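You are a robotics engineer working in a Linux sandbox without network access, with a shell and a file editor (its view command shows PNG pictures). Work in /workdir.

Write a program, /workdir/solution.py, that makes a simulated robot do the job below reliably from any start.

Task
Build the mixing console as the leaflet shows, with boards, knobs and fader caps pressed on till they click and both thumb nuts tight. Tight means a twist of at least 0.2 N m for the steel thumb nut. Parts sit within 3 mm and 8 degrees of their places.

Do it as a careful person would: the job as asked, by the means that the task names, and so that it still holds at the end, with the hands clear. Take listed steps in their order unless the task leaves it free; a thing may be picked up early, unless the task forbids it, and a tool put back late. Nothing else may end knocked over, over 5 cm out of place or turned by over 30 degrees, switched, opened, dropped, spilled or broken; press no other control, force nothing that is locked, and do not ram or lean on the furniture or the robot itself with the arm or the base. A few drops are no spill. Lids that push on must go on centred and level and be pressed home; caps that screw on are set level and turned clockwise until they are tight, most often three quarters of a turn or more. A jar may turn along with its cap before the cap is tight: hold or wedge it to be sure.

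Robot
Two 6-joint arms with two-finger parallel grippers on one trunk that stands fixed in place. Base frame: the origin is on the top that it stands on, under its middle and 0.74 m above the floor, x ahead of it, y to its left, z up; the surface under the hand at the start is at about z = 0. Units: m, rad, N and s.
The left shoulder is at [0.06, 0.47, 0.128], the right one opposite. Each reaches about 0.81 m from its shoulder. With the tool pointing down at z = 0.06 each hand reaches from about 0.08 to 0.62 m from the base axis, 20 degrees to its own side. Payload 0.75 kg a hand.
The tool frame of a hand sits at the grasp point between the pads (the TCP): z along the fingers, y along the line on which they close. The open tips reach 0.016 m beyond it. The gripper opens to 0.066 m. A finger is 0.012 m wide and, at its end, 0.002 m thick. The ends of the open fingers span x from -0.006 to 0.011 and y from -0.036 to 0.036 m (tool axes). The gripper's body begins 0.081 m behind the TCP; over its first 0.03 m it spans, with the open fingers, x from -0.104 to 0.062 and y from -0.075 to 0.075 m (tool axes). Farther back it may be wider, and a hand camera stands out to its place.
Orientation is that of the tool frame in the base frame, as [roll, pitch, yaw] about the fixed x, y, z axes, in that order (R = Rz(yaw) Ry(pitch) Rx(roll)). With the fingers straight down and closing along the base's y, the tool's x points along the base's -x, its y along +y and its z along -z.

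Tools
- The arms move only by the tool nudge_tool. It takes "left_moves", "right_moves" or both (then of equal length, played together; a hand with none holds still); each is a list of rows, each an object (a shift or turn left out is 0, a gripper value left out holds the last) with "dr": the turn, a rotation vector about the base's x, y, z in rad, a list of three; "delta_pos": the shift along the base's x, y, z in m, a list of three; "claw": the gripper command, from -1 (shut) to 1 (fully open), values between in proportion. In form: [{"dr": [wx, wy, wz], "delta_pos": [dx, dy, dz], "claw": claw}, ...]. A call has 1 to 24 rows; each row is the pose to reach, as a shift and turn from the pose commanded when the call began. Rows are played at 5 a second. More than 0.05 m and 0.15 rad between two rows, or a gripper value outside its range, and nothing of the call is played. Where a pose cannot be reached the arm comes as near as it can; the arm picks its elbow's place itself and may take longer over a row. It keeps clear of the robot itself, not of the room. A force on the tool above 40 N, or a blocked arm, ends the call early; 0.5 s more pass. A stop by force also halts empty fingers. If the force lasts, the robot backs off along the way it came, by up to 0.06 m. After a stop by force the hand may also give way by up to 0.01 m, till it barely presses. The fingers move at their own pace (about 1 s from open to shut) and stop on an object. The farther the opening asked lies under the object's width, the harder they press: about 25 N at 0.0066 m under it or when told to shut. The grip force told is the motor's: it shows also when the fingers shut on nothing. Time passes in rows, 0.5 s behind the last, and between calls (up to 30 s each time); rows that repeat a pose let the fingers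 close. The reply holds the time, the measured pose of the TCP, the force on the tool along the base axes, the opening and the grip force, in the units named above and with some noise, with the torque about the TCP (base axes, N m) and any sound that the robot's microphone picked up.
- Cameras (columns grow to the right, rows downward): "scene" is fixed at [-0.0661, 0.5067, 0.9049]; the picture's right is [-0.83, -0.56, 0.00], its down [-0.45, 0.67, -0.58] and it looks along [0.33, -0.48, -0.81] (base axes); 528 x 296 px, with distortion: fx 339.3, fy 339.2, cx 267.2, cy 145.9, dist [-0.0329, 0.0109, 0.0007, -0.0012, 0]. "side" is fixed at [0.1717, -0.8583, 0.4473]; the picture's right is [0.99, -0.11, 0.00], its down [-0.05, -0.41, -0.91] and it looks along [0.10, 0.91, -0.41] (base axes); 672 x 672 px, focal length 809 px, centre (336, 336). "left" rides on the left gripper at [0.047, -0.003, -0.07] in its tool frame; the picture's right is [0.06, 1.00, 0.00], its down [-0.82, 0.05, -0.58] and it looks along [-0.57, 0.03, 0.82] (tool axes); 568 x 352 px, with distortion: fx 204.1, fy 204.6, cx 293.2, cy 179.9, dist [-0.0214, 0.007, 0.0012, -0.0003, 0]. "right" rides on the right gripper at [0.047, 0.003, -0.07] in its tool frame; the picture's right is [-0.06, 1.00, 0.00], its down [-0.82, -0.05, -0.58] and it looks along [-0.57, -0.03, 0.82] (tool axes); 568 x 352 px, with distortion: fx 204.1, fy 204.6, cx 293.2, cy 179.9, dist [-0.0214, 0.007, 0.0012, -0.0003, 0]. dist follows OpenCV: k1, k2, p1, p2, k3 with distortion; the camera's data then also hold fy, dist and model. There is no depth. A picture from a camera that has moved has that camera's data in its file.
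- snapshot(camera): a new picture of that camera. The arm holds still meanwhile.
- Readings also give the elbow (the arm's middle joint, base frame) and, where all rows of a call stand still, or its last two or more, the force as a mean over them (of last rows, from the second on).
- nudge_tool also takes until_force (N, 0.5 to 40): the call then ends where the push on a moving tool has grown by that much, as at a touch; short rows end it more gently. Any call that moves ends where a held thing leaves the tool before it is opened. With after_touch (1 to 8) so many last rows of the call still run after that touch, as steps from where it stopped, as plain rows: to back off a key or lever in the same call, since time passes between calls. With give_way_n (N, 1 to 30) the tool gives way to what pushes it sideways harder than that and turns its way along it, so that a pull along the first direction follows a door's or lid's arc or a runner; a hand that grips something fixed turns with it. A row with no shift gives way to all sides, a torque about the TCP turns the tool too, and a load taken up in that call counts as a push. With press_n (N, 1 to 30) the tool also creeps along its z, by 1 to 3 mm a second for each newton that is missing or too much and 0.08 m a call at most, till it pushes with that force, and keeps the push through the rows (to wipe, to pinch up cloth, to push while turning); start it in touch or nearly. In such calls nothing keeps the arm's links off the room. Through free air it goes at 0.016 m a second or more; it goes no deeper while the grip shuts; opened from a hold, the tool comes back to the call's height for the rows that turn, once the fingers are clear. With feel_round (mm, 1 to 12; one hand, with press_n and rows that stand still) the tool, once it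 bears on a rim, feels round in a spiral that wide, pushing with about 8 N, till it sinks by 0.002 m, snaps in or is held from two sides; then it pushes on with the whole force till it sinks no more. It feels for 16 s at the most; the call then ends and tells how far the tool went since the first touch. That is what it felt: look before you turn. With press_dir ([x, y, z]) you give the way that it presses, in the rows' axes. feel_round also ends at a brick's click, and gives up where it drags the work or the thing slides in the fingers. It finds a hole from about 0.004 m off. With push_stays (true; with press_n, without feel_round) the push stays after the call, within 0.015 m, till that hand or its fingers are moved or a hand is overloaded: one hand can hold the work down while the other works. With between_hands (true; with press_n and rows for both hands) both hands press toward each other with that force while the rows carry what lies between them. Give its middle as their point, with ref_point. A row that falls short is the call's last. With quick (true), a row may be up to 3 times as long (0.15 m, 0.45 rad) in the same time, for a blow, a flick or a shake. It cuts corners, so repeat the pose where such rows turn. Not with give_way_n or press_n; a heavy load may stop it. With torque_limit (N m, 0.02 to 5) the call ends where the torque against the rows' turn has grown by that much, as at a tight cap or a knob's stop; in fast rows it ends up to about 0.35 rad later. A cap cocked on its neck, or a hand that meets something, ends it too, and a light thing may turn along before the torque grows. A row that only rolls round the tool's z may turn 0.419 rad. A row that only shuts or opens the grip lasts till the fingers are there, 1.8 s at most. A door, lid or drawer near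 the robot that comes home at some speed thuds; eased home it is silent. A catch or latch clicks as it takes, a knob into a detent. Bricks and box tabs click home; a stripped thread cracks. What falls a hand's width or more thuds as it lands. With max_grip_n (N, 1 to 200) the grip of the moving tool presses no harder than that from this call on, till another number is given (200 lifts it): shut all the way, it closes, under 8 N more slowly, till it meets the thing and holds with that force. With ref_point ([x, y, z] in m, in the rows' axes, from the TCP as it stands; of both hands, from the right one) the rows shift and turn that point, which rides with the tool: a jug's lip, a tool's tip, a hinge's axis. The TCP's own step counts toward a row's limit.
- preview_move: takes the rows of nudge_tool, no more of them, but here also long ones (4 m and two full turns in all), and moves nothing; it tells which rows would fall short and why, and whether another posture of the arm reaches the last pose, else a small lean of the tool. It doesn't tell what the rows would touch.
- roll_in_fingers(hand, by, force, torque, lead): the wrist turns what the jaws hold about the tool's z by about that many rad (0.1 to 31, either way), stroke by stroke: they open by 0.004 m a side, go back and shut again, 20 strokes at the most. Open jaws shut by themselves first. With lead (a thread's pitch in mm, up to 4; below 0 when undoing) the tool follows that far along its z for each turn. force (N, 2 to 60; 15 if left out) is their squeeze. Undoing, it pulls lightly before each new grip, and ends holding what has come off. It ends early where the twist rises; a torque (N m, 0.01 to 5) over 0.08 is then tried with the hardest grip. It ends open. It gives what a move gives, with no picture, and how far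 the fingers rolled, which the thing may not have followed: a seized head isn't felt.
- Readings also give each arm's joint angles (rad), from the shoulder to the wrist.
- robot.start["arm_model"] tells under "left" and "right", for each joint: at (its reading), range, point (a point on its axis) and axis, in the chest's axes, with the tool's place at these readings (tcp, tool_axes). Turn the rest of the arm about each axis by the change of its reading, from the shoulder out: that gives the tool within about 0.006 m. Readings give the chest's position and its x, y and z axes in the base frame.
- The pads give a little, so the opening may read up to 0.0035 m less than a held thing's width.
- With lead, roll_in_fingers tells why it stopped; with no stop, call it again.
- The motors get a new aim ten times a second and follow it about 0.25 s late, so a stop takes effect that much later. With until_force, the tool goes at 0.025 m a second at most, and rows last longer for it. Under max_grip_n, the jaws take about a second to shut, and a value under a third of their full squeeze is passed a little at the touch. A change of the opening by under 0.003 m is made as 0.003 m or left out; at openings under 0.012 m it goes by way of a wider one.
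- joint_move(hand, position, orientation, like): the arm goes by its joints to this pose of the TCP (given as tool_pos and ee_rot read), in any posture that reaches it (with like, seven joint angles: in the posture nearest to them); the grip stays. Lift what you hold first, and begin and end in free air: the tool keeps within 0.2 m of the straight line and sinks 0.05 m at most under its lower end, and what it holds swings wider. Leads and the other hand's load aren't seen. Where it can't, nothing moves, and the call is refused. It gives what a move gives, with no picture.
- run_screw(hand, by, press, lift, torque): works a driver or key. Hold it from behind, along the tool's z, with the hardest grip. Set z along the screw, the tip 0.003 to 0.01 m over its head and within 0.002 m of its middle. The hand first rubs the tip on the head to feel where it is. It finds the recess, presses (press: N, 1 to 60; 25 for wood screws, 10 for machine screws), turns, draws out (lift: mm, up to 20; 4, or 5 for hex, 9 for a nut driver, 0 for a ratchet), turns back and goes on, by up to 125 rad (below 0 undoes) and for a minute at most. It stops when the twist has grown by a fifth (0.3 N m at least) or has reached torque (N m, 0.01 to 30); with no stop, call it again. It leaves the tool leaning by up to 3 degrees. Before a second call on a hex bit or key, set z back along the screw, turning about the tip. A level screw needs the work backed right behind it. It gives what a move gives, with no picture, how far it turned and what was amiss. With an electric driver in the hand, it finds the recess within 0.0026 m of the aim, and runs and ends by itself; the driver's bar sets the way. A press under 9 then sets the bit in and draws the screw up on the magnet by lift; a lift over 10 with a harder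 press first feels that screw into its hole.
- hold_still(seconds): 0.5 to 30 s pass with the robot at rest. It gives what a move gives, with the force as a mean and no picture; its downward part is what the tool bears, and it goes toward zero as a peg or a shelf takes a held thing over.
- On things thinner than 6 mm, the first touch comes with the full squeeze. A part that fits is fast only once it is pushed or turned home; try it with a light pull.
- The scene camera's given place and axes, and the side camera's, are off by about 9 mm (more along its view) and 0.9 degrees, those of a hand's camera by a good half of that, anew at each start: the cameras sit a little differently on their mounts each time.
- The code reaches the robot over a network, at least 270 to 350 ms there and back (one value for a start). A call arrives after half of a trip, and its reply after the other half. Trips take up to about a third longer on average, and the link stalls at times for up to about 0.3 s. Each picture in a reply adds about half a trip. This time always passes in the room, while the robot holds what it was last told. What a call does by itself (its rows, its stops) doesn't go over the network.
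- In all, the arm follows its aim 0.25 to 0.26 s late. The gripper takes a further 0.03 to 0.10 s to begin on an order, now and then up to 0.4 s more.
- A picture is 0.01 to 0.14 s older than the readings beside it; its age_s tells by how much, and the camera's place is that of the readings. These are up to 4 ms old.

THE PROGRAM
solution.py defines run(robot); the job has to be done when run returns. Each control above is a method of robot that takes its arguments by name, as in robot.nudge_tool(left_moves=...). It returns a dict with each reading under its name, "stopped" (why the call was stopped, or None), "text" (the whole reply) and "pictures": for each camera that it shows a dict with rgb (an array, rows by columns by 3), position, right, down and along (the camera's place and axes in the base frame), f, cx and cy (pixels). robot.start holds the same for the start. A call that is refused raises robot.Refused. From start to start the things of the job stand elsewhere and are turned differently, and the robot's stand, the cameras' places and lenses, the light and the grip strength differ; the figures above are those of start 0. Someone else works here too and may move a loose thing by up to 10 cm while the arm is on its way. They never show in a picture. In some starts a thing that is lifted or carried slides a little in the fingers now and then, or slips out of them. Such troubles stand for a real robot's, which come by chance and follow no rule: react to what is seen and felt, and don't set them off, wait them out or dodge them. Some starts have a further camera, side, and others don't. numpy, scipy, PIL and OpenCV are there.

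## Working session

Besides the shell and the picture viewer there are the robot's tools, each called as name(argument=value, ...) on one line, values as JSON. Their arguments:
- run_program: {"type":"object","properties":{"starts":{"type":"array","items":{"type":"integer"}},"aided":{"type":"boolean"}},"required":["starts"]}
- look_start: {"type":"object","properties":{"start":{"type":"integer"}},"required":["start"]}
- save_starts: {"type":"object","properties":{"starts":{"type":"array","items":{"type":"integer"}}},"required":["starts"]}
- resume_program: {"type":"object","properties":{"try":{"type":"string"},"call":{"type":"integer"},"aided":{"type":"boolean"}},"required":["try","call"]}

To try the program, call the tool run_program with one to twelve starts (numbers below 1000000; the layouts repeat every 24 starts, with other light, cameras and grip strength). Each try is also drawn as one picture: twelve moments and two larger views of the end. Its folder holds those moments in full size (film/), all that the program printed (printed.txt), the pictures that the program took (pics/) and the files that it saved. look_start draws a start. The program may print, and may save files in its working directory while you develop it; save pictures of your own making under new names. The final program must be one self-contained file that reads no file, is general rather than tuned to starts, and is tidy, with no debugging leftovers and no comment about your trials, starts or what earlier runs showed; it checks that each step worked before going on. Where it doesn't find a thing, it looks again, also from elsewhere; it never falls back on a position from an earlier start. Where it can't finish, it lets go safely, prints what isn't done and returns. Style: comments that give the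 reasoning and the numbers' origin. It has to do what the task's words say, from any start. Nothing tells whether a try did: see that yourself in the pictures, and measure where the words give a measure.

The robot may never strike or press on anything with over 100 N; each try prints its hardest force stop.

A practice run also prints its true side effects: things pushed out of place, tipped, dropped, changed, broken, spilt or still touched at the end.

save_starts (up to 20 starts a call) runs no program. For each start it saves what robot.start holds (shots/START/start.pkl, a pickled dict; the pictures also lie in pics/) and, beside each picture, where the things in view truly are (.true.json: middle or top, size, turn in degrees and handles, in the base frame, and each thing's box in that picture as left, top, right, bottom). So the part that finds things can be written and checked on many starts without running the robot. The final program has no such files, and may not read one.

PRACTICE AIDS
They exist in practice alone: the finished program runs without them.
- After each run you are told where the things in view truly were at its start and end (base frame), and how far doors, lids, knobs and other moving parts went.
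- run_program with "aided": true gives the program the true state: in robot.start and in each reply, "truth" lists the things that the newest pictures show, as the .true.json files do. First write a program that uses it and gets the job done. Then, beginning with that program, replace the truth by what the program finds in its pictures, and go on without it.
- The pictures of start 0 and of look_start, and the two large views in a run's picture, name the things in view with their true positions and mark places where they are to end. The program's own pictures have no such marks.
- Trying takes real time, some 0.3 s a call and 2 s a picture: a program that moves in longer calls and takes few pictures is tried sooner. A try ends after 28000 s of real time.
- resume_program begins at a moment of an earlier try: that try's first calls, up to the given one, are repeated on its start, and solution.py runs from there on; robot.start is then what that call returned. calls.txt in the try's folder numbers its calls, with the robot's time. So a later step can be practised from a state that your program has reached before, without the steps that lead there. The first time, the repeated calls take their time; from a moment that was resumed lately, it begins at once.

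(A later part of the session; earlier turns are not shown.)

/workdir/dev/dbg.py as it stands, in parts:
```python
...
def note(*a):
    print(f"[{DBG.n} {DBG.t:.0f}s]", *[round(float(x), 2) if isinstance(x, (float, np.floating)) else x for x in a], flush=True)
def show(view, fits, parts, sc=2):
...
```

run_program(starts=[2,3,20,0], aided=true)

```text
start 2: the program ran to its end; ended at 290 s after 201 calls; force stops 0; side effects: none; picture: runs/008_start2/film.png
truly, at the start (base frame, m): console case middle [0.24, 0.031, 0.024], turned -97.0 degrees; needle meter middle [0.353, -0.343, 0.011], turned -75.0 degrees; faceplate middle [0.244, 0.364, 0.014], turned -93.0 degrees; red channel board middle [0.254, -0.221, 0.016], turned -91.0 degrees; yellow channel board middle [0.201, -0.153, 0.016], turned -87.0 degrees; green channel board middle [0.25, -0.273, 0.016], turned -90.0 degrees; blue channel board middle [0.236, -0.372, 0.016], turned -63.0 degrees; steel thumb nut middle [0.383, -0.085, 0.007], turned -90.0 degrees; steel thumb nut middle [0.386, -0.267, 0.007], turned -89.0 degrees; red fader cap middle [0.344, -0.195, 0.007], turned -98.0 degrees; console knob middle [0.397, 0.24, 0.009], turned -81.0 degrees; yellow fader cap middle [0.391, -0.228, 0.007], turned -104.0 degrees; console knob middle [0.481, 0.28, 0.009], turned -69.0 degrees; green fader cap middle [0.34, -0.141, 0.007], turned -126.0 degrees; console knob middle [0.352, 0.207, 0.009], turned -75.0 degrees; blue fader cap middle [0.339, -0.266, 0.007], turned -113.0 degrees
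truly, at the end (base frame, m): console case middle [0.241, 0.032, 0.024], turned -97.0 degrees; needle meter middle [0.298, 0.027, 0.02], turned -97.0 degrees; faceplate middle [0.244, 0.364, 0.014], turned -93.0 degrees; red channel board middle [0.254, -0.221, 0.016], turned -91.0 degrees; yellow channel board middle [0.201, -0.153, 0.016], turned -87.0 degrees; green channel board middle [0.22, 0.014, 0.028], turned -97.0 degrees; blue channel board middle [0.216, -0.026, 0.028], turned -97.0 degrees; steel thumb nut middle [0.383, -0.085, 0.007], turned -90.0 degrees; steel thumb nut middle [0.386, -0.267, 0.007], turned -89.0 degrees; red fader cap middle [0.344, -0.195, 0.007], turned -98.0 degrees; console knob middle [0.397, 0.24, 0.009], turned -81.0 degrees; yellow fader cap middle [0.391, -0.228, 0.007], turned -104.0 degrees; console knob middle [0.481, 0.28, 0.009], turned -69.0 degrees; green fader cap middle [0.199, 0.016, 0.039], turned -97.0 degrees; console knob middle [0.352, 0.207, 0.009], turned -75.0 degrees; blue fader cap middle [0.194, -0.023, 0.039], turned -97.0 degrees
true-est [ 1.2 -0.1  4.9] yaw -96.9 -97.0 tilt 0.44 1 [0.049, 0.062]
[193 278s]   SAID stopped in row 10 (right hand): it sank and bears again, or is held from two sides; the commanded pose is now the measured one | the right tool went since the first touch: [0.0, -0.003, -0.0085] / heard: snap / stopped in row 10 (right hand): it sank and bears again, or is held from two sides; the commanded pose is now the measured one {'the right tool went since the first touch': [0.0, -0.003, -0.0085], 'heard': 'snap', 'stopped in row 10 (right hand)': 'it sank and bears again, or is held from two sides; the commanded pose is now the measured one'}
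[193 278s] feel part-seat [ 0.9  1.  -0.  -0.2  1.1 -1.1] F [-0.2 -0.1  0.9] op 13.3
[193 278s]   CHECK feel green cap est [197.4  16.5  34.3] true-est [ 0.6 -0.5  4.7] yaw -96.98 -97.0 tilt 1.23 2 [0.032, 0.046]
[194 278s]   look case 0.61/688 [ 0.  -0.  -0.   0.1  0.3  0.1]; green board 0.87/229 [ 0.1 -0.1  0.  -0.   0.1 -0.2]; green cap 0.68/53 [-0.5  0.1  0.1  0.1  0.1 -0.4];
[194 278s] seen part-seat [ 0.4  1.1  0.1 -0.2  0.9 -1.4] F [-0.2 -0.1  0.9] op 13.3
[194 278s]   CHECK seen green cap est [197.3  16.6  34. ] true-est [ 0.7 -0.6  5. ] yaw -96.89 -97.0 tilt 1.11 2 [0.032, 0.046]
[195 282s]   SAID None |  {}
[195 282s] pressed part-seat [ 0.4  1.6  0.2 -0.4  0.9 -1.4] F [ -3.4 -11.2  21.7] op 13.3
[195 282s]   CHECK pressed green cap est [197.3  16.7  34. ] true-est [ 0.7 -0.7  5. ] yaw -96.79 -98.0 tilt 1.54 2 [0.032, 0.045]
[196 282s]   look case 0.60/695 [ 0.  -0.   0.  -0.2 -0.1  0.1]; green board 0.87/227 [ 0.1 -0.1 -0.  -0.1  0.  -0.2]; green cap 0.64/50 [-0.6  0.1 -0.3  0.2 -0.  -0.2];
[196 282s] seen part-seat [ 0.1  1.6  0.  -0.4  1.  -1.5] F [ -3.4 -11.2  21.7] op 13.3
[196 282s]   CHECK seen green cap est [197.3  16.7  33.8] true-est [ 0.7 -0.7  5.2] yaw -96.94 -98.0 tilt 1.54 2 [0.032, 0.045]
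[197 284s]   SAID None |  {}
[197 284s] open part-seat [ 0.1  1.6  0.  -0.4  1.  -1.5] F [0.3 1.1 1.8] op 27.3
[197 284s]   CHECK open green cap est [197.3  16.7  33.8] true-est [ 1.7 -0.7  5.2] yaw -96.94 -97.0 tilt 1.54 0 [0.032, 0.045]
[200 288s]   look case 0.78/680 [ 0.1 -0.  -0.  -0.  -0.2 -0. ]; green board 0.72/213 [-0.1 -0.   0.  -0.  -0.1  0.2]; green cap 0.84/31 [-0.4 -0.4  0.2  0.2  0.  -0.2];
[200 288s] after part-seat [-0.2  1.4  0.2 -0.3  1.  -1.7] F [ 1.8  3.2 -2.1] op 66.0
[200 288s]   CHECK after green cap est [197.4  16.6  33.7] true-est [ 1.6 -0.6  5.3] yaw -96.74 -97.0 tilt 1.3 0 [0.032, 0.045]

start 3: the program ran to its end; ended at 207 s after 142 calls; force stops 1, the hardest at 40 N; side effects: none; picture: runs/008_start3/film.png
truly, at the start (base frame, m): console case middle [0.242, -0.011, 0.024], turned -91.0 degrees; needle meter middle [0.398, -0.374, 0.011], turned -94.0 degrees; faceplate middle [0.277, 0.298, 0.014], turned -92.0 degrees; red channel board middle [0.226, -0.25, 0.016], turned -96.0 degrees; yellow channel board middle [0.264, -0.181, 0.016], turned -86.0 degrees; green channel board middle [0.229, -0.317, 0.016], turned -85.0 degrees; blue channel board middle [0.224, -0.414, 0.016], turned -113.0 degrees; steel thumb nut middle [0.403, -0.224, 0.007], turned -79.0 degrees; steel thumb nut middle [0.425, -0.295, 0.007], turned -79.0 degrees; red fader cap middle [0.4, -0.144, 0.007], turned -59.0 degrees; console knob middle [0.358, 0.077, 0.009], turned -119.0 degrees; yellow fader cap middle [0.316, -0.235, 0.007], turned -52.0 degrees; console knob middle [0.417, 0.324, 0.009], turned -75.0 degrees; green fader cap middle [0.413, -0.183, 0.007], turned -90.0 degrees; console knob middle [0.411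, 0.161, 0.009], turned -114.0 degrees; blue fader cap middle [0.318, -0.324, 0.007], turned -76.0 degrees
truly, at the end (base frame, m): console case middle [0.242, -0.011, 0.024], turned -91.0 degrees; needle meter middle [0.398, -0.374, 0.011], turned -94.0 degrees; faceplate middle [0.277, 0.298, 0.014], turned -92.0 degrees; red channel board middle [0.226, -0.25, 0.016], turned -96.0 degrees; yellow channel board middle [0.264, -0.181, 0.016], turned -86.0 degrees; green channel board middle [0.224, -0.035, 0.029], turned -85.0 degrees; blue channel board middle [0.223, -0.07, 0.028], turned -91.0 degrees; steel thumb nut middle [0.403, -0.224, 0.007], turned -79.0 degrees; steel thumb nut middle [0.425, -0.295, 0.007], turned -79.0 degrees; red fader cap middle [0.4, -0.144, 0.007], turned -59.0 degrees; console knob middle [0.358, 0.077, 0.009], turned -119.0 degrees; yellow fader cap middle [0.316, -0.235, 0.007], turned -52.0 degrees; console knob middle [0.417, 0.324, 0.009], turned -75.0 degrees; green fader cap middle [0.207, 0.005, 0.013], turned -76.0 degrees; console knob middle [0.411, 0.161, 0.009], turned -114.0 degrees; blue fader cap middle [0.201, -0.07, 0.04], turned -89.0 degrees
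-0.4  0.9] -> [ 0.2 -0.   0.1 -0.5  0.2  1.3]
[133 193s]   settle [ 0.2 -0.   0.1 -0.5  0.2  1.3] -> [ 0.2 -0.  -0.  -0.1  0.   1. ]
[133 193s] hover part-seat [-0.  -0.2  0.  -5.4  0.1 12.9] F [ 0.9  1.3 -2.5] op 13.6
[133 193s]   CHECK hover green cap est [203.8 -30.6  54. ] true-est [ 0.2 -0.4  3. ] yaw -89.89 -90.0 tilt 23.08 23 [0.048, 0.066]
[134 195s]   SAID None | stops so far: 1, the hardest at 40 N {'stops so far': '1, the hardest at 40 N'}
[134 195s] light part-seat [  0.4   1.   -0.  -10.6   0.2   5.8] F [-2.2 -5.6  0.4] op 13.6
[134 195s]   CHECK light green cap est [203.9 -23.2  49.4] true-est [0.1 0.2 2.6] yaw -90.0 -90.0 tilt 24.28 24 [0.043, 0.062]
[135 195s]   look case 0.55/767 [ 0.3 -0.3 -0.3  0.4 -0.6  0.6]; green board 0.85/150 [ 0.2  0.5  0.1 -0.1  0.3  0.1]; green cap 0.62/37 [-0.4  0.1  0.1  0.   0.  -0.2];
[135 195s] seen part-seat [  0.2   0.8  -0.  -10.9   0.2   5.5] F [-2.2 -5.6  0.4] op 13.6
[135 195s]   CHECK seen green cap est [203.9 -22.8  49.2] true-est [ 0.1 -0.2  2.8] yaw -89.96 -90.0 tilt 24.25 24 [0.043, 0.062]
[136 199s]   SAID None | stops so far: 1, the hardest at 40 N {'stops so far': '1, the hardest at 40 N'}
[136 199s] pressed part-seat [  0.4   1.6   0.1 -16.5   2.6 -33. ] F [-1.1 -1.2  8.9] op 13.6
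[136 199s]   CHECK pressed green cap est [206.3  -2.5  16.1] true-est [-0.3  0.5  2.9] yaw -89.93 -90.0 tilt 25.03 25 [0.01, 0.029]
[137 199s]   look case 0.44/750 [ 0.3 -0.4 -0.6  0.8 -0.9  0.5]; green board 0.06/212 [-0.4  0.   0.   0.4 -0.3 -1.1]; green cap 0.68/22 [-0.4 -0.2 -0.1  0.   0.1 -0.4];
[137 199s] seen part-seat [  0.3   1.6  -0.  -17.    2.7 -33.8] F [-1.1 -1.2  8.9] op 13.6
[137 199s]   CHECK seen green cap est [206.5  -1.7  15.6] true-est [-0.5 -0.3  3.4] yaw -89.97 -90.0 tilt 25.0 25 [0.01, 0.028]
[138 201s]   SAID None | stops so far: 1, the hardest at 40 N {'stops so far': '1, the hardest at 40 N'}
[138 201s] open part-seat [  0.3   1.6  -0.  -17.    2.7 -33.8] F [-0.5 -0.6  1.3] op 26.7
[138 201s]   CHECK open green cap est [206.5  -1.7  15.6] true-est [ 0.5  6.7 -2.6] yaw -89.97 -76.0 tilt 25.0 0 [0.006, 0.019]
[141 205s]   look case 0.56/794 [ 0.7 -0.2 -0.5  0.6 -0.5  0.7]; green board 0.20/260 [-0.4 -0.3 -0.4  3.3 -1.8 -0.7]; green cap 0.40/45 [-2.3  2.3  8.4 -4.  -2.5 -2.1];
[141 205s] after part-seat [  0.3   1.6  -0.  -17.    2.7 -33.8] F [ 0.  -0.8 -1.6] op 65.8
[141 205s]   CHECK after green cap est [206.5  -1.7  15.6] true-est [ 0.5  6.7 -2.6] yaw -89.97 -76.0 tilt 25.0 0 [0.006, 0.019]

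start 20: the program ran to its end; ended at 259 s after 97 calls; force stops 0; side effects: none; picture: runs/008_start20/film.png
truly, at the start (base frame, m): console case middle [0.273, 0.039, 0.024], turned -87.0 degrees; needle meter middle [0.376, -0.363, 0.011], turned -54.0 degrees; faceplate middle [0.274, 0.34, 0.014], turned -95.0 degrees; red channel board middle [0.22, -0.204, 0.016], turned -82.0 degrees; yellow channel board middle [0.216, -0.145, 0.016], turned -92.0 degrees; green channel board middle [0.214, -0.269, 0.016], turned -93.0 degrees; blue channel board middle [0.218, -0.35, 0.016], turned -67.0 degrees; steel thumb nut middle [0.398, -0.05, 0.007], turned -109.0 degrees; steel thumb nut middle [0.398, -0.171, 0.007], turned -98.0 degrees; red fader cap middle [0.325, -0.172, 0.007], turned -96.0 degrees; console knob middle [0.439, 0.244, 0.009], turned -81.0 degrees; yellow fader cap middle [0.404, -0.266, 0.007], turned -94.0 degrees; console knob middle [0.471, 0.391, 0.009], turned -66.0 degrees; green fader cap middle [0.332, -0.125, 0.007], turned -93.0 degrees; console knob middle [0.501, 0.245, 0.009], turned -121.0 degrees; blue fader cap middle [0.397, -0.226, 0.007], turned -93.0 degrees
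truly, at the end (base frame, m): console case middle [0.274, 0.041, 0.024], turned -87.0 degrees; needle meter middle [0.376, -0.363, 0.011], turned -54.0 degrees; faceplate middle [0.275, 0.042, 0.042], turned -87.0 degrees; red channel board middle [0.22, -0.204, 0.016], turned -82.0 degrees; yellow channel board middle [0.216, -0.145, 0.016], turned -92.0 degrees; green channel board middle [0.214, -0.269, 0.016], turned -93.0 degrees; blue channel board middle [0.218, -0.35, 0.016], turned -67.0 degrees; steel thumb nut middle [0.398, -0.05, 0.007], turned -109.0 degrees; steel thumb nut middle [0.223, -0.063, 0.041], turned 148.0 degrees; red fader cap middle [0.325, -0.172, 0.007], turned -96.0 degrees; console knob middle [0.439, 0.244, 0.009], turned -81.0 degrees; yellow fader cap middle [0.404, -0.266, 0.007], turned -94.0 degrees; console knob middle [0.471, 0.391, 0.009], turned -66.0 degrees; green fader cap middle [0.332, -0.125, 0.007], turned -93.0 degrees; console knob middle [0.501, 0.245, 0.009], turned -121.0 degrees; blue fader cap middle [0.397, -0.226, 0.007], turned -93.0 degrees
5 -99.0 tilt 0.35 6 [0.035, 0.053]
[86 125s]   SAID None |  {}
[86 125s] step part-seat [-0.3 -0.1  0.1  0.3 -2.1  8.8] F [-5.5 -5.6 17.5] op 24.2
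[86 125s]   CHECK step nut est [218.9 -64.6  42.9] true-est [3.1 0.6 0.1] yaw -86.5 -101.0 tilt 0.29 0 [0.036, 0.05]
[87 126s]   SAID None |  {}
[87 126s] step part-seat [-0.2  0.   0.1  0.1 -1.9  7.5] F [-10.  -11.4  18.9] op 24.2
[87 126s]   CHECK step nut est [219.1 -64.5  41.6] true-est [2.9 0.5 1.4] yaw -86.51 -102.0 tilt 0.21 0 [0.036, 0.05]
[88 127s]   SAID None |  {}
[88 127s] step part-seat [-0.2 -0.   0.1 -0.  -1.4 -0.6] F [ -9.5 -13.8  18.9] op 24.2
[88 127s]   CHECK step nut est [219.5 -64.3  33.5] true-est [2.5 0.3 9.5] yaw -86.56 -102.0 tilt 0.19 0 [0.036, 0.05]
[89 129s]   SAID None |  {}
[89 129s] step part-seat [-0.1 -0.   0.2 -0.  -0.7 -2.2] F [-10.6 -14.6  26. ] op 23.3
[89 129s]   CHECK step nut est [220.2 -64.2  31.9] true-est [ 1.8  1.2 11.1] yaw -86.45 -101.0 tilt 0.07 0 [0.036, 0.05]
[90 129s]   look case 0.61/178 [-0.6 -0.1  0.1 -0.2  2.6 -0.1]; plate 0.94/308 [ 0.2 -0.1  0.3 -0.6 -1.  -0.5]; nut 0.44/52 [-0.1  0.2 -0.   0.   0.1  0.3];
[90 129s] seen part-seat [ 0.1  0.2  0.3  0.1 -3.6 -2.6] F [-10.6 -14.6  26. ] op 23.3
[90 129s]   CHECK seen nut est [217.6 -64.4  31.4] true-est [ 4.4  1.4 11.6] yaw -86.5 -101.0 tilt 0.24 0 [0.036, 0.05]
[91 189s]   SAID None | fingers rolled: 4.73 / strokes: 6 {'fingers rolled': 4.73, 'strokes': 6}
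[91 189s]   CHECK  nut est [220.8 -63.2  45.8] true-est [ 2.2  1.2 -3.8] yaw -178.04 -44.0 tilt 5.79 0 [0.035, 0.049]
[91 189s] [221.  -64.6  58.7] [ 1.2  0.4  1.6 -0.   1.2  2.7] 0.07
[92 252s]   SAID None | fingers rolled: 9.25 / strokes: 5 {'fingers rolled': 9.25, 'strokes': 5}
[92 252s]   CHECK  nut est [220.3 -61.5  39.5] true-est [ 2.7 -1.5  1.5] yaw -166.99 148.0 tilt 4.8 0 [0.034, 0.048]
[92 252s] [220.8 -63.1  52.5] [ 1.2  0.4  1.6 -0.   1.2  2.5] 0.06
[93 253s]   SAID None |  {}
[93 253s] open part-seat [  3.2  -4.1 -80.1  -2.   -0.8   5.5] F [-0.2  0.  -0.5] op 65.8
[93 253s]   CHECK open nut est [220.3 -61.5  39.5] true-est [ 2.7 -1.5  1.5] yaw -166.99 148.0 tilt 4.8 0 [0.034, 0.048]
[96 257s]   look case 0.42/128 [ 1.1  0.3  0.1 -2.8  1.3  3.7]; plate 1.00/239 [-0.   0.   0.3 -3.3  2.9 -0.3]; nut 0.64/44 [-3.3 -1.  -0.   0.9  0.6  1.3];
[96 257s] after part-seat [  1.   -3.2 -80.3   1.1  -3.5   6.7] F [ 1.   0.9 -3.2] op 65.8
[96 257s]   CHECK after nut est [217.9 -64.9  40.8] true-est [5.1 1.9 0.2] yaw -167.12 148.0 tilt 3.08 0 [0.034, 0.048]

start 0: the program ran to its end; ended at 105 s after 71 calls; force stops 0; side effects: none; picture: runs/008_start0/film.png
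truly, at the start (base frame, m): console case middle [0.295, 0.031, 0.024], turned -97.0 degrees; needle meter middle [0.39, -0.338, 0.011], turned -68.0 degrees; faceplate middle [0.261, 0.339, 0.014], turned -94.0 degrees; red channel board middle [0.18, -0.215, 0.016], turned -94.0 degrees; yellow channel board middle [0.26, -0.153, 0.016], turned -86.0 degrees; green channel board middle [0.251, -0.271, 0.016], turned -92.0 degrees; blue channel board middle [0.287, -0.371, 0.016], turned -57.0 degrees; steel thumb nut middle [0.454, -0.157, 0.007], turned -115.0 degrees; steel thumb nut middle [0.424, -0.269, 0.007], turned -77.0 degrees; red fader cap middle [0.393, -0.194, 0.007], turned -95.0 degrees; console knob middle [0.42, 0.183, 0.009], turned -91.0 degrees; yellow fader cap middle [0.445, -0.208, 0.007], turned -75.0 degrees; console knob middle [0.416, 0.376, 0.009], turned -76.0 degrees; green fader cap middle [0.438, -0.075, 0.007], turned -92.0 degrees; console knob middle [0.417, 0.224, 0.009], turned -103.0 degrees; blue fader cap middle [0.371, -0.157, 0.007], turned -106.0 degrees
truly, at the end (base frame, m): console case middle [0.295, 0.031, 0.024], turned -97.0 degrees; needle meter middle [0.39, -0.338, 0.011], turned -68.0 degrees; faceplate middle [0.296, 0.03, 0.042], turned -97.0 degrees; red channel board middle [0.18, -0.215, 0.016], turned -94.0 degrees; yellow channel board middle [0.26, -0.153, 0.016], turned -86.0 degrees; green channel board middle [0.251, -0.271, 0.016], turned -92.0 degrees; blue channel board middle [0.287, -0.371, 0.016], turned -57.0 degrees; steel thumb nut middle [0.454, -0.157, 0.007], turned -115.0 degrees; steel thumb nut middle [0.424, -0.262, 0.007], turned -79.0 degrees; red fader cap middle [0.393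, -0.194, 0.007], turned -95.0 degrees; console knob middle [0.42, 0.183, 0.009], turned -91.0 degrees; yellow fader cap middle [0.445, -0.208, 0.007], turned -75.0 degrees; console knob middle [0.416, 0.376, 0.009], turned -76.0 degrees; green fader cap middle [0.438, -0.075, 0.007], turned -92.0 degrees; console knob middle [0.417, 0.224, 0.009], turned -103.0 degrees; blue fader cap middle [0.371, -0.157, 0.007], turned -106.0 degrees
0
[44 66s]   CHECK step plate est [294.   30.1  39.3] true-est [ 2.  -0.1  2.7] yaw -97.42 -97.0 tilt 0.18 0 [0.028, 0.055]
[45 66s]   look case 0.90/93 [ 0.7 -0.5  0.  -0.9  1.4 -0.7]; plate 0.96/344 [-0.1  0.2  0.  -0.2 -0.  -0.3];
[45 66s] seen part-seat [-0.3  0.1 -0.1  1.2 -0.2  1. ] F [-1.   1.  14.7] op 10.0
[45 66s]   CHECK seen plate est [293.3  29.6  39.5] true-est [2.7 0.4 2.5] yaw -97.5 -97.0 tilt 0.34 0 [0.028, 0.055]
[46 70s]   SAID None |  {}
[46 70s] open part-seat [-0.3  0.1 -0.1  1.2 -0.2  1. ] F [-0.9  0.   0. ] op 23.8
[46 70s]   CHECK open plate est [293.3  29.6  39.5] true-est [2.7 0.4 2.5] yaw -97.5 -97.0 tilt 0.34 0 [0.028, 0.055]
[49 73s]   look case 0.99/174 [ 0.4 -0.6 -0.1 -0.   1.5 -1. ]; plate 1.00/461 [-0.1  0.2  0.  -0.1 -0.1 -0.1];
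[49 73s] after part-seat [-0.5  0.4 -0.   1.3 -0.7  1.3] F [-0.3 -1.7 -2.2] op 66.0
[49 73s]   CHECK after plate est [292.9  29.6  39.8] true-est [3.1 0.4 2.2] yaw -97.56 -97.0 tilt 0.65 0 [0.028, 0.055]
[51 78s] PICK nut right 0.68
[53 80s]   look blue board 0.83/6 [-0.   0.1 -0.1 -1.3 -0.3 -0.1]; nut 1.00/47 [-0.  -0.  -0.2  1.5 -3.  -0.1];
[55 82s]   look nut 0.91/47 [ 0.2  0.1 -0.1  0.2 -0.9  0.9];
[57 86s]   settle [ -0.1  -0.1   0.2   0.    0.6 -10.2] -> [ 0.4 -0.  -0.3  1.3 -0.2  0.2]
[58 87s]   settle [ 0.4 -0.  -0.3  1.3 -0.2  0.2] -> [-0.3  0.   0.2  0.8 -1.2  0.2]
[59 88s]   settle [-0.3  0.   0.2  0.8 -1.2  0.2] -> [ 0.2 -0.1 -0.1 -0.   1.5 -0.2]
[60 90s]   settle [ 0.2 -0.1 -0.1 -0.   1.5 -0.2] -> [ 0.   0.2  0.3 -1.   0.6 -0.2]
[61 91s]   settle [ 0.   0.2  0.3 -1.   0.6 -0.2] -> [-0.4 -0.1 -0.1  0.  -0.8 -0.1]
[62 91s]   look nut 0.69/90 [-0.1 -0.   0.1  0.2 -0.1 -2.1];
[62 91s]   CHECK before nut est [ 423.5 -269.1    7. ] true-est [ 0.5  0.1 -0. ] yaw -97.53 -77.0 tilt 0.0 0 [0.0, 0.014]
[63 93s]   SAID None |  {}
[63 93s] opening 24.4 24.9
[64 93s]   look nut 0.49/68 [ 6.4 -0.9  0.  -0.9  0.3  1.5];
[64 93s]   CHECK shut nut est [ 423.5 -269.1    7. ] true-est [ 1.5  1.1 -0. ] yaw -97.53 -78.0 tilt 0.02 0 [0.0, 0.014]
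[64 93s] inhand [ 0.4 -0.  -0.  -0.3 -0.9  1.7]
[66 96s]   look nut 0.51/68 [ 7.6 -0.1 -0.1 -1.   0.5  1.8];
[66 96s]   CHECK lifted nut est [ 421.2 -271.    40.8] true-est [0.8 1.  0.2] yaw -97.46 -78.0 tilt 1.22 1 [0.033, 0.048]
[66 96s] inhand [ 0.4 -0.  -0.  -0.3 -0.9  1.7] [-0.6 -0.1 -4.7] 24.4
[66 96s] CARRY 0.79 0.91
[67 98s] SETBACK the right arm stopped: stopped in row 4 (right hand): the held thing left the tool; the commanded pose is now the measured one
```

```bash
cd /workdir && sed -i 's/for x in a\], flush=True)/for x in a], file=open("notes.txt", "a"))/' dev/dbg.py && grep -v "SAID None |  {}" runs/008_start2/printed.txt | grep -v "CHECK step\|CHECK seen\|CHECK open" | sed 's/  */ /g' | cut -c1-190 | head -135
```

```text
[0 0s] mount left 0.98 115
[0 0s] mount right 0.98 124
[3 7s] mount right 0.93 124
[3 7s] look case 0.94/851 [ 1.3 -1.4 2.2 2.8 4.2 -2.3];
[5 11s] mount right 0.86 124
[5 11s] look case 0.90/764 [ 0.2 0.3 -0.1 -0.8 0.1 0.1];
[8 17s] mount left 0.86 114
[8 17s] look case 0.89/974 [ -1.6 -1.7 -4.3 8.1 -12.4 4.9];
[10 21s] mount left 0.91 115
[10 21s] look case 0.88/803 [-0.2 -0.2 0. 0.2 0.1 0.5];
[11 25s] PICK meter right 0.13
[13 27s] look red board 1.00/46 [-0. -0.1 -0.3 0.5 0.5 -0.7]; meter 0.99/140 [ 0.2 0.2 -0.4 -0.8 0.5 -1.5];
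[15 29s] look red board 1.00/105 [-0. -0.2 -0.1 -0.4 -0.4 -0.7]; green board 1.00/54 [-0. -0.1 0. 0.2 -0.2 -0.3]; meter 1.00/146 [ 0.1 0.2 -0. 0.1 0.3 -0.7];
[17 32s] settle [ 0. -0.1 0.1 2. -0.3 -10.7] -> [ 0.1 -0.2 0. 1.4 -0.1 1.2]
[18 34s] settle [ 0.1 -0.2 0. 1.4 -0.1 1.2] -> [-0. -0.2 0.1 1.4 -0.9 1.3]
[19 35s] settle [-0. -0.2 0.1 1.4 -0.9 1.3] -> [ 0.3 -0.2 -0.1 0.7 0.8 0.9]
[20 36s] settle [ 0.3 -0.2 -0.1 0.7 0.8 0.9] -> [ 0.1 -0.2 0.1 0.4 0.5 0.6]
[21 36s] look meter 0.99/195 [ 0.2 0. -0.1 0.5 -0.3 -0. ];
[21 36s] CHECK before meter est [ 353.4 -343.3 10.6] true-est [-0.4 0.3 0.4] yaw -75.35 -75.0 tilt 0.01 0 [0.0, 0.021]
[22 39s] opening 46.8 32.7
[23 39s] look meter 0.99/152 [ 0.3 -0.1 0. -1.4 0.7 0.4];
[23 39s] CHECK shut meter est [ 353.7 -342. 11.1] true-est [ 0.3 1. -0.1] yaw -75.33 -75.0 tilt 0.28 0 [0.0, 0.022]
[23 39s] inhand [ 0.2 -0.4 0.1 -0.2 0. -0.4]
[25 41s] look meter 0.95/160 [ 0.2 0.4 0.2 -0.1 0.2 -0. ];
[25 41s] CHECK lifted meter est [ 354.2 -341.8 49.1] true-est [-0.2 0.8 -0.1] yaw -75.23 -75.0 tilt 0.54 0 [0.039, 0.06]
[25 41s] inhand [-0.1 -0.5 0. -0.3 -0. -0.3] [-0.1 -1.1 -4.1] 46.8
[25 41s] CARRY 0.48 0.54
[28 47s] look case 0.91/729 [-0.2 -0.1 0.3 0.6 -0.5 -0.8]; meter 0.99/152 [-0.5 -0. 0. -0. 0.2 -0.3];
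[28 47s] CHECK over meter est [298.5 23.9 99.6] true-est [0.5 0.1 3.4] yaw -97.2 -97.0 tilt 1.44 2 [0.092, 0.115]
[30 50s] look case 0.96/836 [ 0. -0. 0. 0.7 -0.2 0. ]; meter 0.97/149 [ 0.1 -0.1 -0.1 0. -0. 0. ];
[31 52s] settle [ -0.1 -0.1 0.4 1.6 2. -13. ] -> [ 0.7 0. -0. 0.2 1.2 5. ]
[32 53s] settle [ 0.7 0. -0. 0.2 1.2 5. ] -> [-0.1 -0.2 -0.1 -0.2 -0.8 5.8]
[33 54s] settle [-0.1 -0.2 -0.1 -0.2 -0.8 5.8] -> [ 0.6 -0.1 0. -0.9 1. 3.7]
[34 56s] settle [ 0.6 -0.1 0. -0.9 1. 3.7] -> [-0. 0.2 0.2 -0.7 -0.1 -0.5]
[35 57s] settle [-0. 0.2 0.2 -0.7 -0.1 -0.5] -> [ 0.1 -0.1 -0.2 0.5 0.6 1.6]
[36 58s] settle [ 0.1 -0.1 -0.2 0.5 0.6 1.6] -> [ 0.3 -0.2 -0.2 0.7 1.2 0.9]
[37 59s] settle [ 0.3 -0.2 -0.2 0.7 1.2 0.9] -> [-0.1 0.3 -0.1 -0.9 -0.7 -2.3]
[38 60s] settle [-0.1 0.3 -0.1 -0.9 -0.7 -2.3] -> [-0.3 0. 0.2 0.1 -0.6 -1.6]
[39 60s] look case 0.92/842 [ 0.1 -0. 0. 0.2 0.1 -0.3]; meter 0.72/147 [ 0. -0. -0. -0. -0. 0.];
[40 62s] settle [-0.2 -0. 0.3 0.2 -0.9 -1.6] -> [-0. -0.1 0.1 0.8 0.1 0.3]
[41 63s] settle [-0. -0.1 0.1 0.8 0.1 0.3] -> [ 0.1 -0. -0.1 0.3 0.5 -0.1]
[42 64s] settle [ 0.1 -0. -0.1 0.3 0.5 -0.1] -> [ 0.1 0.1 -0.1 -0. 0.2 -0.8]
[42 64s] hover part-seat [ 0.1 -0.1 0.1 0.2 0.1 11.8] F [-1.9 -4.4 -2.2] op 46.8
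[42 64s] CHECK hover meter est [296.1 23.9 25.4] true-est [0.9 0.1 3.6] yaw -97.01 -97.0 tilt 0.14 0 [0.018, 0.04]
[43 66s] step part-seat [ 0.1 0.4 0. -0.5 0.1 9.4] F [0.7 3.5 0.4] op 46.8
[44 67s] step part-seat [ 0.2 0.7 0.1 -1.6 0. 9.2] F [-1. -1.7 0.2] op 46.8
[45 68s] step part-seat [ 0.2 0.4 0. -1.4 0.1 5.4] F [ -2.4 -10.2 6.4] op 46.8
[46 69s] step part-seat [ 0.4 0.9 0.2 -3.3 0.8 5. ] F [-1.6 0.8 13.2] op 46.8
[47 69s] look case 0.91/864 [-0.2 -0. -0. 0.4 -0.1 0.2]; meter 0.62/132 [ 0.2 -0.1 -0. 0. -0.2 0.3];
[47 69s] seen part-seat [ 0.6 0.9 0.1 -3.7 1. 5. ] F [-1.6 0.8 13.2] op 46.8
[48 71s] open part-seat [ 0.6 0.9 0.1 -3.7 1. 5. ] F [0.4 1.8 9. ] op 60.5
[51 75s] look case 0.94/874 [-0. 0. 0. -0.1 0.2 0. ]; meter 0.84/103 [ 0.3 6.2 -0.4 0.1 0.3 -2.5];
[51 75s] after part-seat [ 0.8 6.7 -0.5 -3.4 1.3 2.5] F [-0.4 0.1 -3.3] op 65.7
[51 75s] CHECK after meter est [297.4 26.1 16.1] true-est [ 0.6 -0.1 3.9] yaw -97.66 -96.0 tilt 6.69 8 [0.006, 0.033]
[52 77s] PICK blue board right 0.48
[54 81s] look red board 0.88/52 [ 0.2 -0.1 0.2 1.2 0.6 -0.6]; green board 0.80/149 [-0. 0.1 -0.3 -0.1 -0.1 0.3]; blue board 0.92/260 [ 0.1 0.1 -0.6 -0.9 -0.3 0.2];
[56 83s] look green board 0.93/68 [ 0.2 -0.1 0.1 0.2 -0.3 -0.2]; blue board 0.89/349 [ 0.1 -0. -0.1 -0.1 -0.2 0.1];
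[58 86s] settle [ 0.3 -0.3 0.3 0.5 1.4 -13. ] -> [-0.4 -0. -0.3 1.1 -0.6 1.3]
[59 88s] settle [-0.4 -0. -0.3 1.1 -0.6 1.3] -> [ 0.6 -0.1 0.3 0.3 1.8 0.2]
[60 89s] settle [ 0.6 -0.1 0.3 0.3 1.8 0.2] -> [-0.3 0.4 -0.2 -1.5 -1.3 0.2]
[61 90s] settle [-0.3 0.4 -0.2 -1.5 -1.3 0.2] -> [ 0. -0.4 0.1 1.2 0.5 -0.1]
[62 91s] settle [ 0. -0.4 0.1 1.2 0.5 -0.1] -> [-0.2 0.1 -0.1 -0.8 -0.4 -0.2]
[63 91s] look blue board 0.93/387 [ 0.2 -0.1 -0. 0.3 -0.3 -0.5];
[63 91s] CHECK before blue board est [ 235.6 -371.6 16. ] true-est [ 0.4 -0.4 -0. ] yaw -63.47 -63.0 tilt 0.01 0 [0.0, 0.032]
[64 93s] opening 10.9 32.5
[65 93s] look blue board 0.97/321 [ 0. 0. 0. 0.2 -0.2 0.2];
[65 93s] CHECK shut blue board est [ 235.6 -372. 16. ] true-est [0.4 0. 0. ] yaw -63.45 -63.0 tilt 0.08 0 [0.0, 0.032]
[65 93s] inhand [-0.1 0. 0. 1.5 0. 0.3]
[67 96s] look blue board 0.96/318 [-0. 0. -0. 0. -0. -0.];
[67 96s] CHECK lifted blue board est [ 232.6 -373.2 55.3] true-est [ 0.4 0.2 -0.3] yaw -63.71 -64.0 tilt 0.13 0 [0.039, 0.071]
[67 96s] inhand [-0.1 0.1 0.1 1.4 0. 0.3] [-0.9 0. -4.7] 10.9
[67 96s] CARRY 0.7 0.79
[70 101s] look case 0.95/662 [ 0. -0.2 0. -0. -0.1 0.3]; blue board 0.85/320 [-0.1 -0.3 0. 0.1 -0. 0.3];
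[70 101s] CHECK over blue board est [216.5 -26.1 100.6] true-est [ 1.5 -0.9 3.4] yaw -96.94 -97.0 tilt 1.83 2 [0.086, 0.122]
[72 104s] look case 0.89/722 [ 0.1 0. -0. 0.5 0. 0.2]; blue board 0.88/321 [ 0.1 -0. -0. 0. -0. 0.3];
[73 106s] settle [ -0.5 -0. 0.4 -2.9 -1.1 -16. ] -> [ 0.4 0. -0. 0.5 0.5 -0.4]
[74 107s] settle [ 0.4 0. -0. 0.5 0.5 -0.4] -> [ 0.1 -0.2 -0. 1.7 0.3 2.6]
[75 108s] settle [ 0.1 -0.2 -0. 1.7 0.3 2.6] -> [ 0.5 -0.1 -0. 0.4 1.9 2.5]
[76 110s] settle [ 0.5 -0.1 -0. 0.4 1.9 2.5] -> [ 0.2 -0.1 -0.1 -0.2 0.1 -0.1]
[77 110s] look case 0.86/738 [ 0. -0. -0. 0.4 0.1 -0. ]; blue board 0.91/322 [-0. 0.1 -0. -0. 0. 0.1];
[77 110s] hover part-seat [-0. -0.1 0.1 -0.1 0.1 14.2] F [ 0. -3.5 -1.4] op 10.9
[77 110s] CHECK hover blue board est [213.6 -25.9 39.3] true-est [ 2.4 -0.1 2.7] yaw -96.88 -97.0 tilt 0.14 0 [0.026, 0.058]
[78 112s] step part-seat [ 0.1 0.7 0. -2.5 0.8 12.8] F [0.7 1.5 2.8] op 10.9
[79 113s] step part-seat [-0. -0. 0. 0.9 -0.2 4.9] F [1.2 2.1 2.6] op 10.9
[80 114s] step part-seat [-0.2 -0.2 0. 0.6 -0.4 1.7] F [ 0.5 -0.8 1.1] op 10.9
[81 115s] step part-seat [-0. -0.2 -0. 0.3 -0.3 1.2] F [-0.6 -2.6 4.8] op 10.9
[82 116s] step part-seat [ 0.1 0.1 -0. -0.3 -0.2 1.2] F [-0.7 -3.8 10. ] op 10.9
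[83 116s] look case 0.80/686 [ 0. 0. 0. 0.2 -0.1 0.2]; blue board 0.94/309 [ 0. 0.2 -0.1 -0. 0. 0.1];
[83 116s] seen part-seat [ 0.1 0.1 0. -0.6 -0. 1.1] F [-0.7 -3.8 10. ] op 10.9
[84 120s] SAID None | heard: snap {'heard': 'snap'}
[84 120s] pressed part-seat [ 0.2 0.3 0.1 -0.3 0.1 -0.2] F [ -4.7 -11.9 28.2] op 10.9
[84 120s] CHECK pressed blue board est [213.5 -25.8 24.9] true-est [ 1.5 -0.2 3.1] yaw -96.88 -97.0 tilt 0.29 0 [0.012, 0.044]
[85 120s] look case 0.81/678 [-0. 0. -0. -0.2 0.1 -0.1]; blue board 0.93/310 [-0.2 -0.2 -0.1 0.1 -0. 0.1];
[85 120s] seen part-seat [ 0.1 0.2 0. -0.2 0. 0.1] F [ -4.7 -11.9 28.2] op 10.9
[86 122s] open part-seat [ 0.1 0.2 0. -0.2 0. 0.1] F [-1.2 -1.2 15.3] op 24.5
[89 126s] look case 0.84/928 [ 0.1 -0. 0. -0.1 -0. 0. ]; blue board 0.92/431 [-0.1 0. -0.1 0.1 -0.1 0.1];
[89 126s] after part-seat [-0. 0.2 -0. -0.1 -0.1 0.1] F [ 0.1 -2. -3.5] op 65.4
[89 126s] CHECK after blue board est [213.3 -26. 25.2] true-est [ 1.7 -1. 2.8] yaw -96.99 -97.0 tilt 0.14 0 [0.012, 0.044]
[90 128s] PICK green board right 0.51
[92 131s] look red board 0.74/333 [-0.1 -0.1 -0.3 -0.3 -0.8 0.2]; yellow board 0.91/142 [-0. 0.1 -0.1 0.7 -0.6 -0.1]; green board 0.91/262 [ 0.1 0.2 -0.2 -0.5 -0. -0.6];
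[94 133s] look red board 0.85/265 [ 0. -0.3 -0.1 0.1 -0.3 -0.6]; yellow board 0.87/263 [ 0.2 -0. -0.1 -0.8 0.3 -0.7]; green board 0.94/339 [ 0.2 0.1 0.1 0. -0. -0.3];
[96 137s] settle [ -0.1 0.2 0. 0.8 -0.3 -12.4] -> [ 0.5 -0.3 0.2 -0.7 0.5 -0. ]
[97 137s] look green board 0.97/396 [ 0.1 -0.2 0. 0.3 -0.4 -0.3];
[97 137s] CHECK before green board est [ 249.8 -273.1 15.9] true-est [0.2 0.1 0.1] yaw -90.0 -90.0 tilt 0.01 0 [0.0, 0.032]
[98 139s] opening 10.9 33.0
[99 139s] look green board 0.92/322 [ 0.2 0.3 -0.3 0.7 0.1 0. ];
[99 139s] CHECK shut green board est [ 249.9 -273.8 15.9] true-est [ 0.1 -0.2 0.1] yaw -90.34 -90.0 tilt 0.25 0 [0.0, 0.032]
[99 139s] inhand [-0.6 -0.5 0.1 1. -0.1 -0.2]
[101 142s] look green board 0.87/348 [ 0.3 0.1 0.1 0. 0. -0.1];
[101 142s] CHECK lifted green board est [ 248.4 -277. 53.9] true-est [ 0.6 -0. 0.1] yaw -90.04 -90.0 tilt 0.27 1 [0.038, 0.071]
[101 142s] inhand [-0.7 -0.9 0.1 1.1 -0.1 -0.1] [-0.5 0.3 -4.5] 10.9
[101 142s] CARRY 0.56 0.63
[104 147s] look case 0.99/528 [ 0.1 -0.2 -0. -0.1 -0.1 0.1]; green board 0.91/326 [-0.3 -0.5 0. 0.1 0.1 -0. ];
[104 147s] CHECK over green board est [221.8 12.9 107.5] true-est [ 1.2 -0.9 3.5] yaw -96.39 -96.0 tilt 1.06 1 [0.094, 0.128]
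[106 150s] look case 0.90/588 [-0. 0. 0. 0.4 0. -0.4]; green board 0.86/323 [-0.2 -0.4 -0.1 0.1 -0. 0.3];
[107 152s] settle [ 0.4 0.1 0.2 -0.2 -1.4 -13.6] -> [-0. -0.3 0.2 0.8 -0.2 1.6]
[108 153s] settle [-0. -0.3 0.2 0.8 -0.2 1.6] -> [ 0.3 -0.3 -0.2 0.5 1. 1.7]
[109 154s] settle [ 0.3 -0.3 -0.2 0.5 1. 1.7] -> [ 0. 0.3 0.1 -1.5 -0.6 -0.8]
[110 155s] settle [ 0. 0.3 0.1 -1.5 -0.6 -0.8] -> [ 0.2 -0.3 -0.1 0.7 0.8 1.9]
[111 157s] settle [ 0.2 -0.3 -0.1 0.7 0.8 1.9] -> [ 0.3 0. -0.1 -0.1 1.1 1.7]
[112 158s] settle [ 0.3 0. -0.1 -0.1 1.1 1.7] -> [ 0.3 0. -0.1 0.2 1. 1.1]
[113 159s] settle [ 0.3 0. -0.1 0.2 1. 1.1] -> [ 0. 0.1 -0.1 -0.3 0. 0.7]
[114 159s] look case 0.87/578 [ 0. -0. 0. 0.1 -0.1 0.2]; green board 0.87/329 [-0.2 -0.1 -0.1 0. -0. 0.2];
[114 159s] hover part-seat [ 0. -0.1 0.1 -0.3 0.3 13.2] F [ 0.4 1.2 -0.7] op 10.9
[114 159s] CHECK hover green board est [218.9 13.9 38.3] true-est [ 1.1 -0.9 2.7] yaw -96.74 -97.0 tilt 0.15 0 [0.025, 0.058]
[115 169s] SAID stopped in row 10 (right hand): it sank and bears again, or is held from two sides; the commanded pose is now the measured one | the right tool went since the first touch: [-
[115 169s] feel part-seat [ 0.2 1.6 0. -0.3 0.2 -0.7] F [0.5 0.1 2.4] op 10.9
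[115 169s] CHECK feel green board est [218.7 13.4 24.4] true-est [ 1.3 -0.4 3.6] yaw -96.79 -97.0 tilt 1.57 0 [0.012, 0.044]
[116 169s] look case 0.86/546 [-0. -0. -0. 0.1 0. 0.1]; green board 0.91/327 [-0.1 -1.1 -0. 0.1 0. 0.5];
[116 169s] seen part-seat [ 0.2 1.2 0. -0.3 0.1 -0.5] F [0.5 0.1 2.4] op 10.9
[117 173s] pressed part-seat [ 0.5 2.3 -0.1 -1.6 0.6 -0.7] F [ -5.2 -15.3 26.1] op 10.9
[117 173s] CHECK pressed green board est [219.2 14.5 24.4] true-est [ 0.8 -0.5 3.6] yaw -96.92 -97.0 tilt 2.34 0 [0.012, 0.044]
[118 173s] look case 0.82/557 [-0. 0. -0. -1.1 0.3 -0. ]; green board 0.92/332 [-0.3 -1.5 0.1 0.2 -0. 0.5];
[118 173s] seen part-seat [ 0.5 1.8 -0. -0.8 0.3 -0.7] F [ -5.2 -15.3 26.1] op 10.9
[119 175s] open part-seat [ 0.5 1.8 -0. -0.8 0.3 -0.7] F [-2.1 -4.8 15.2] op 24.8
```

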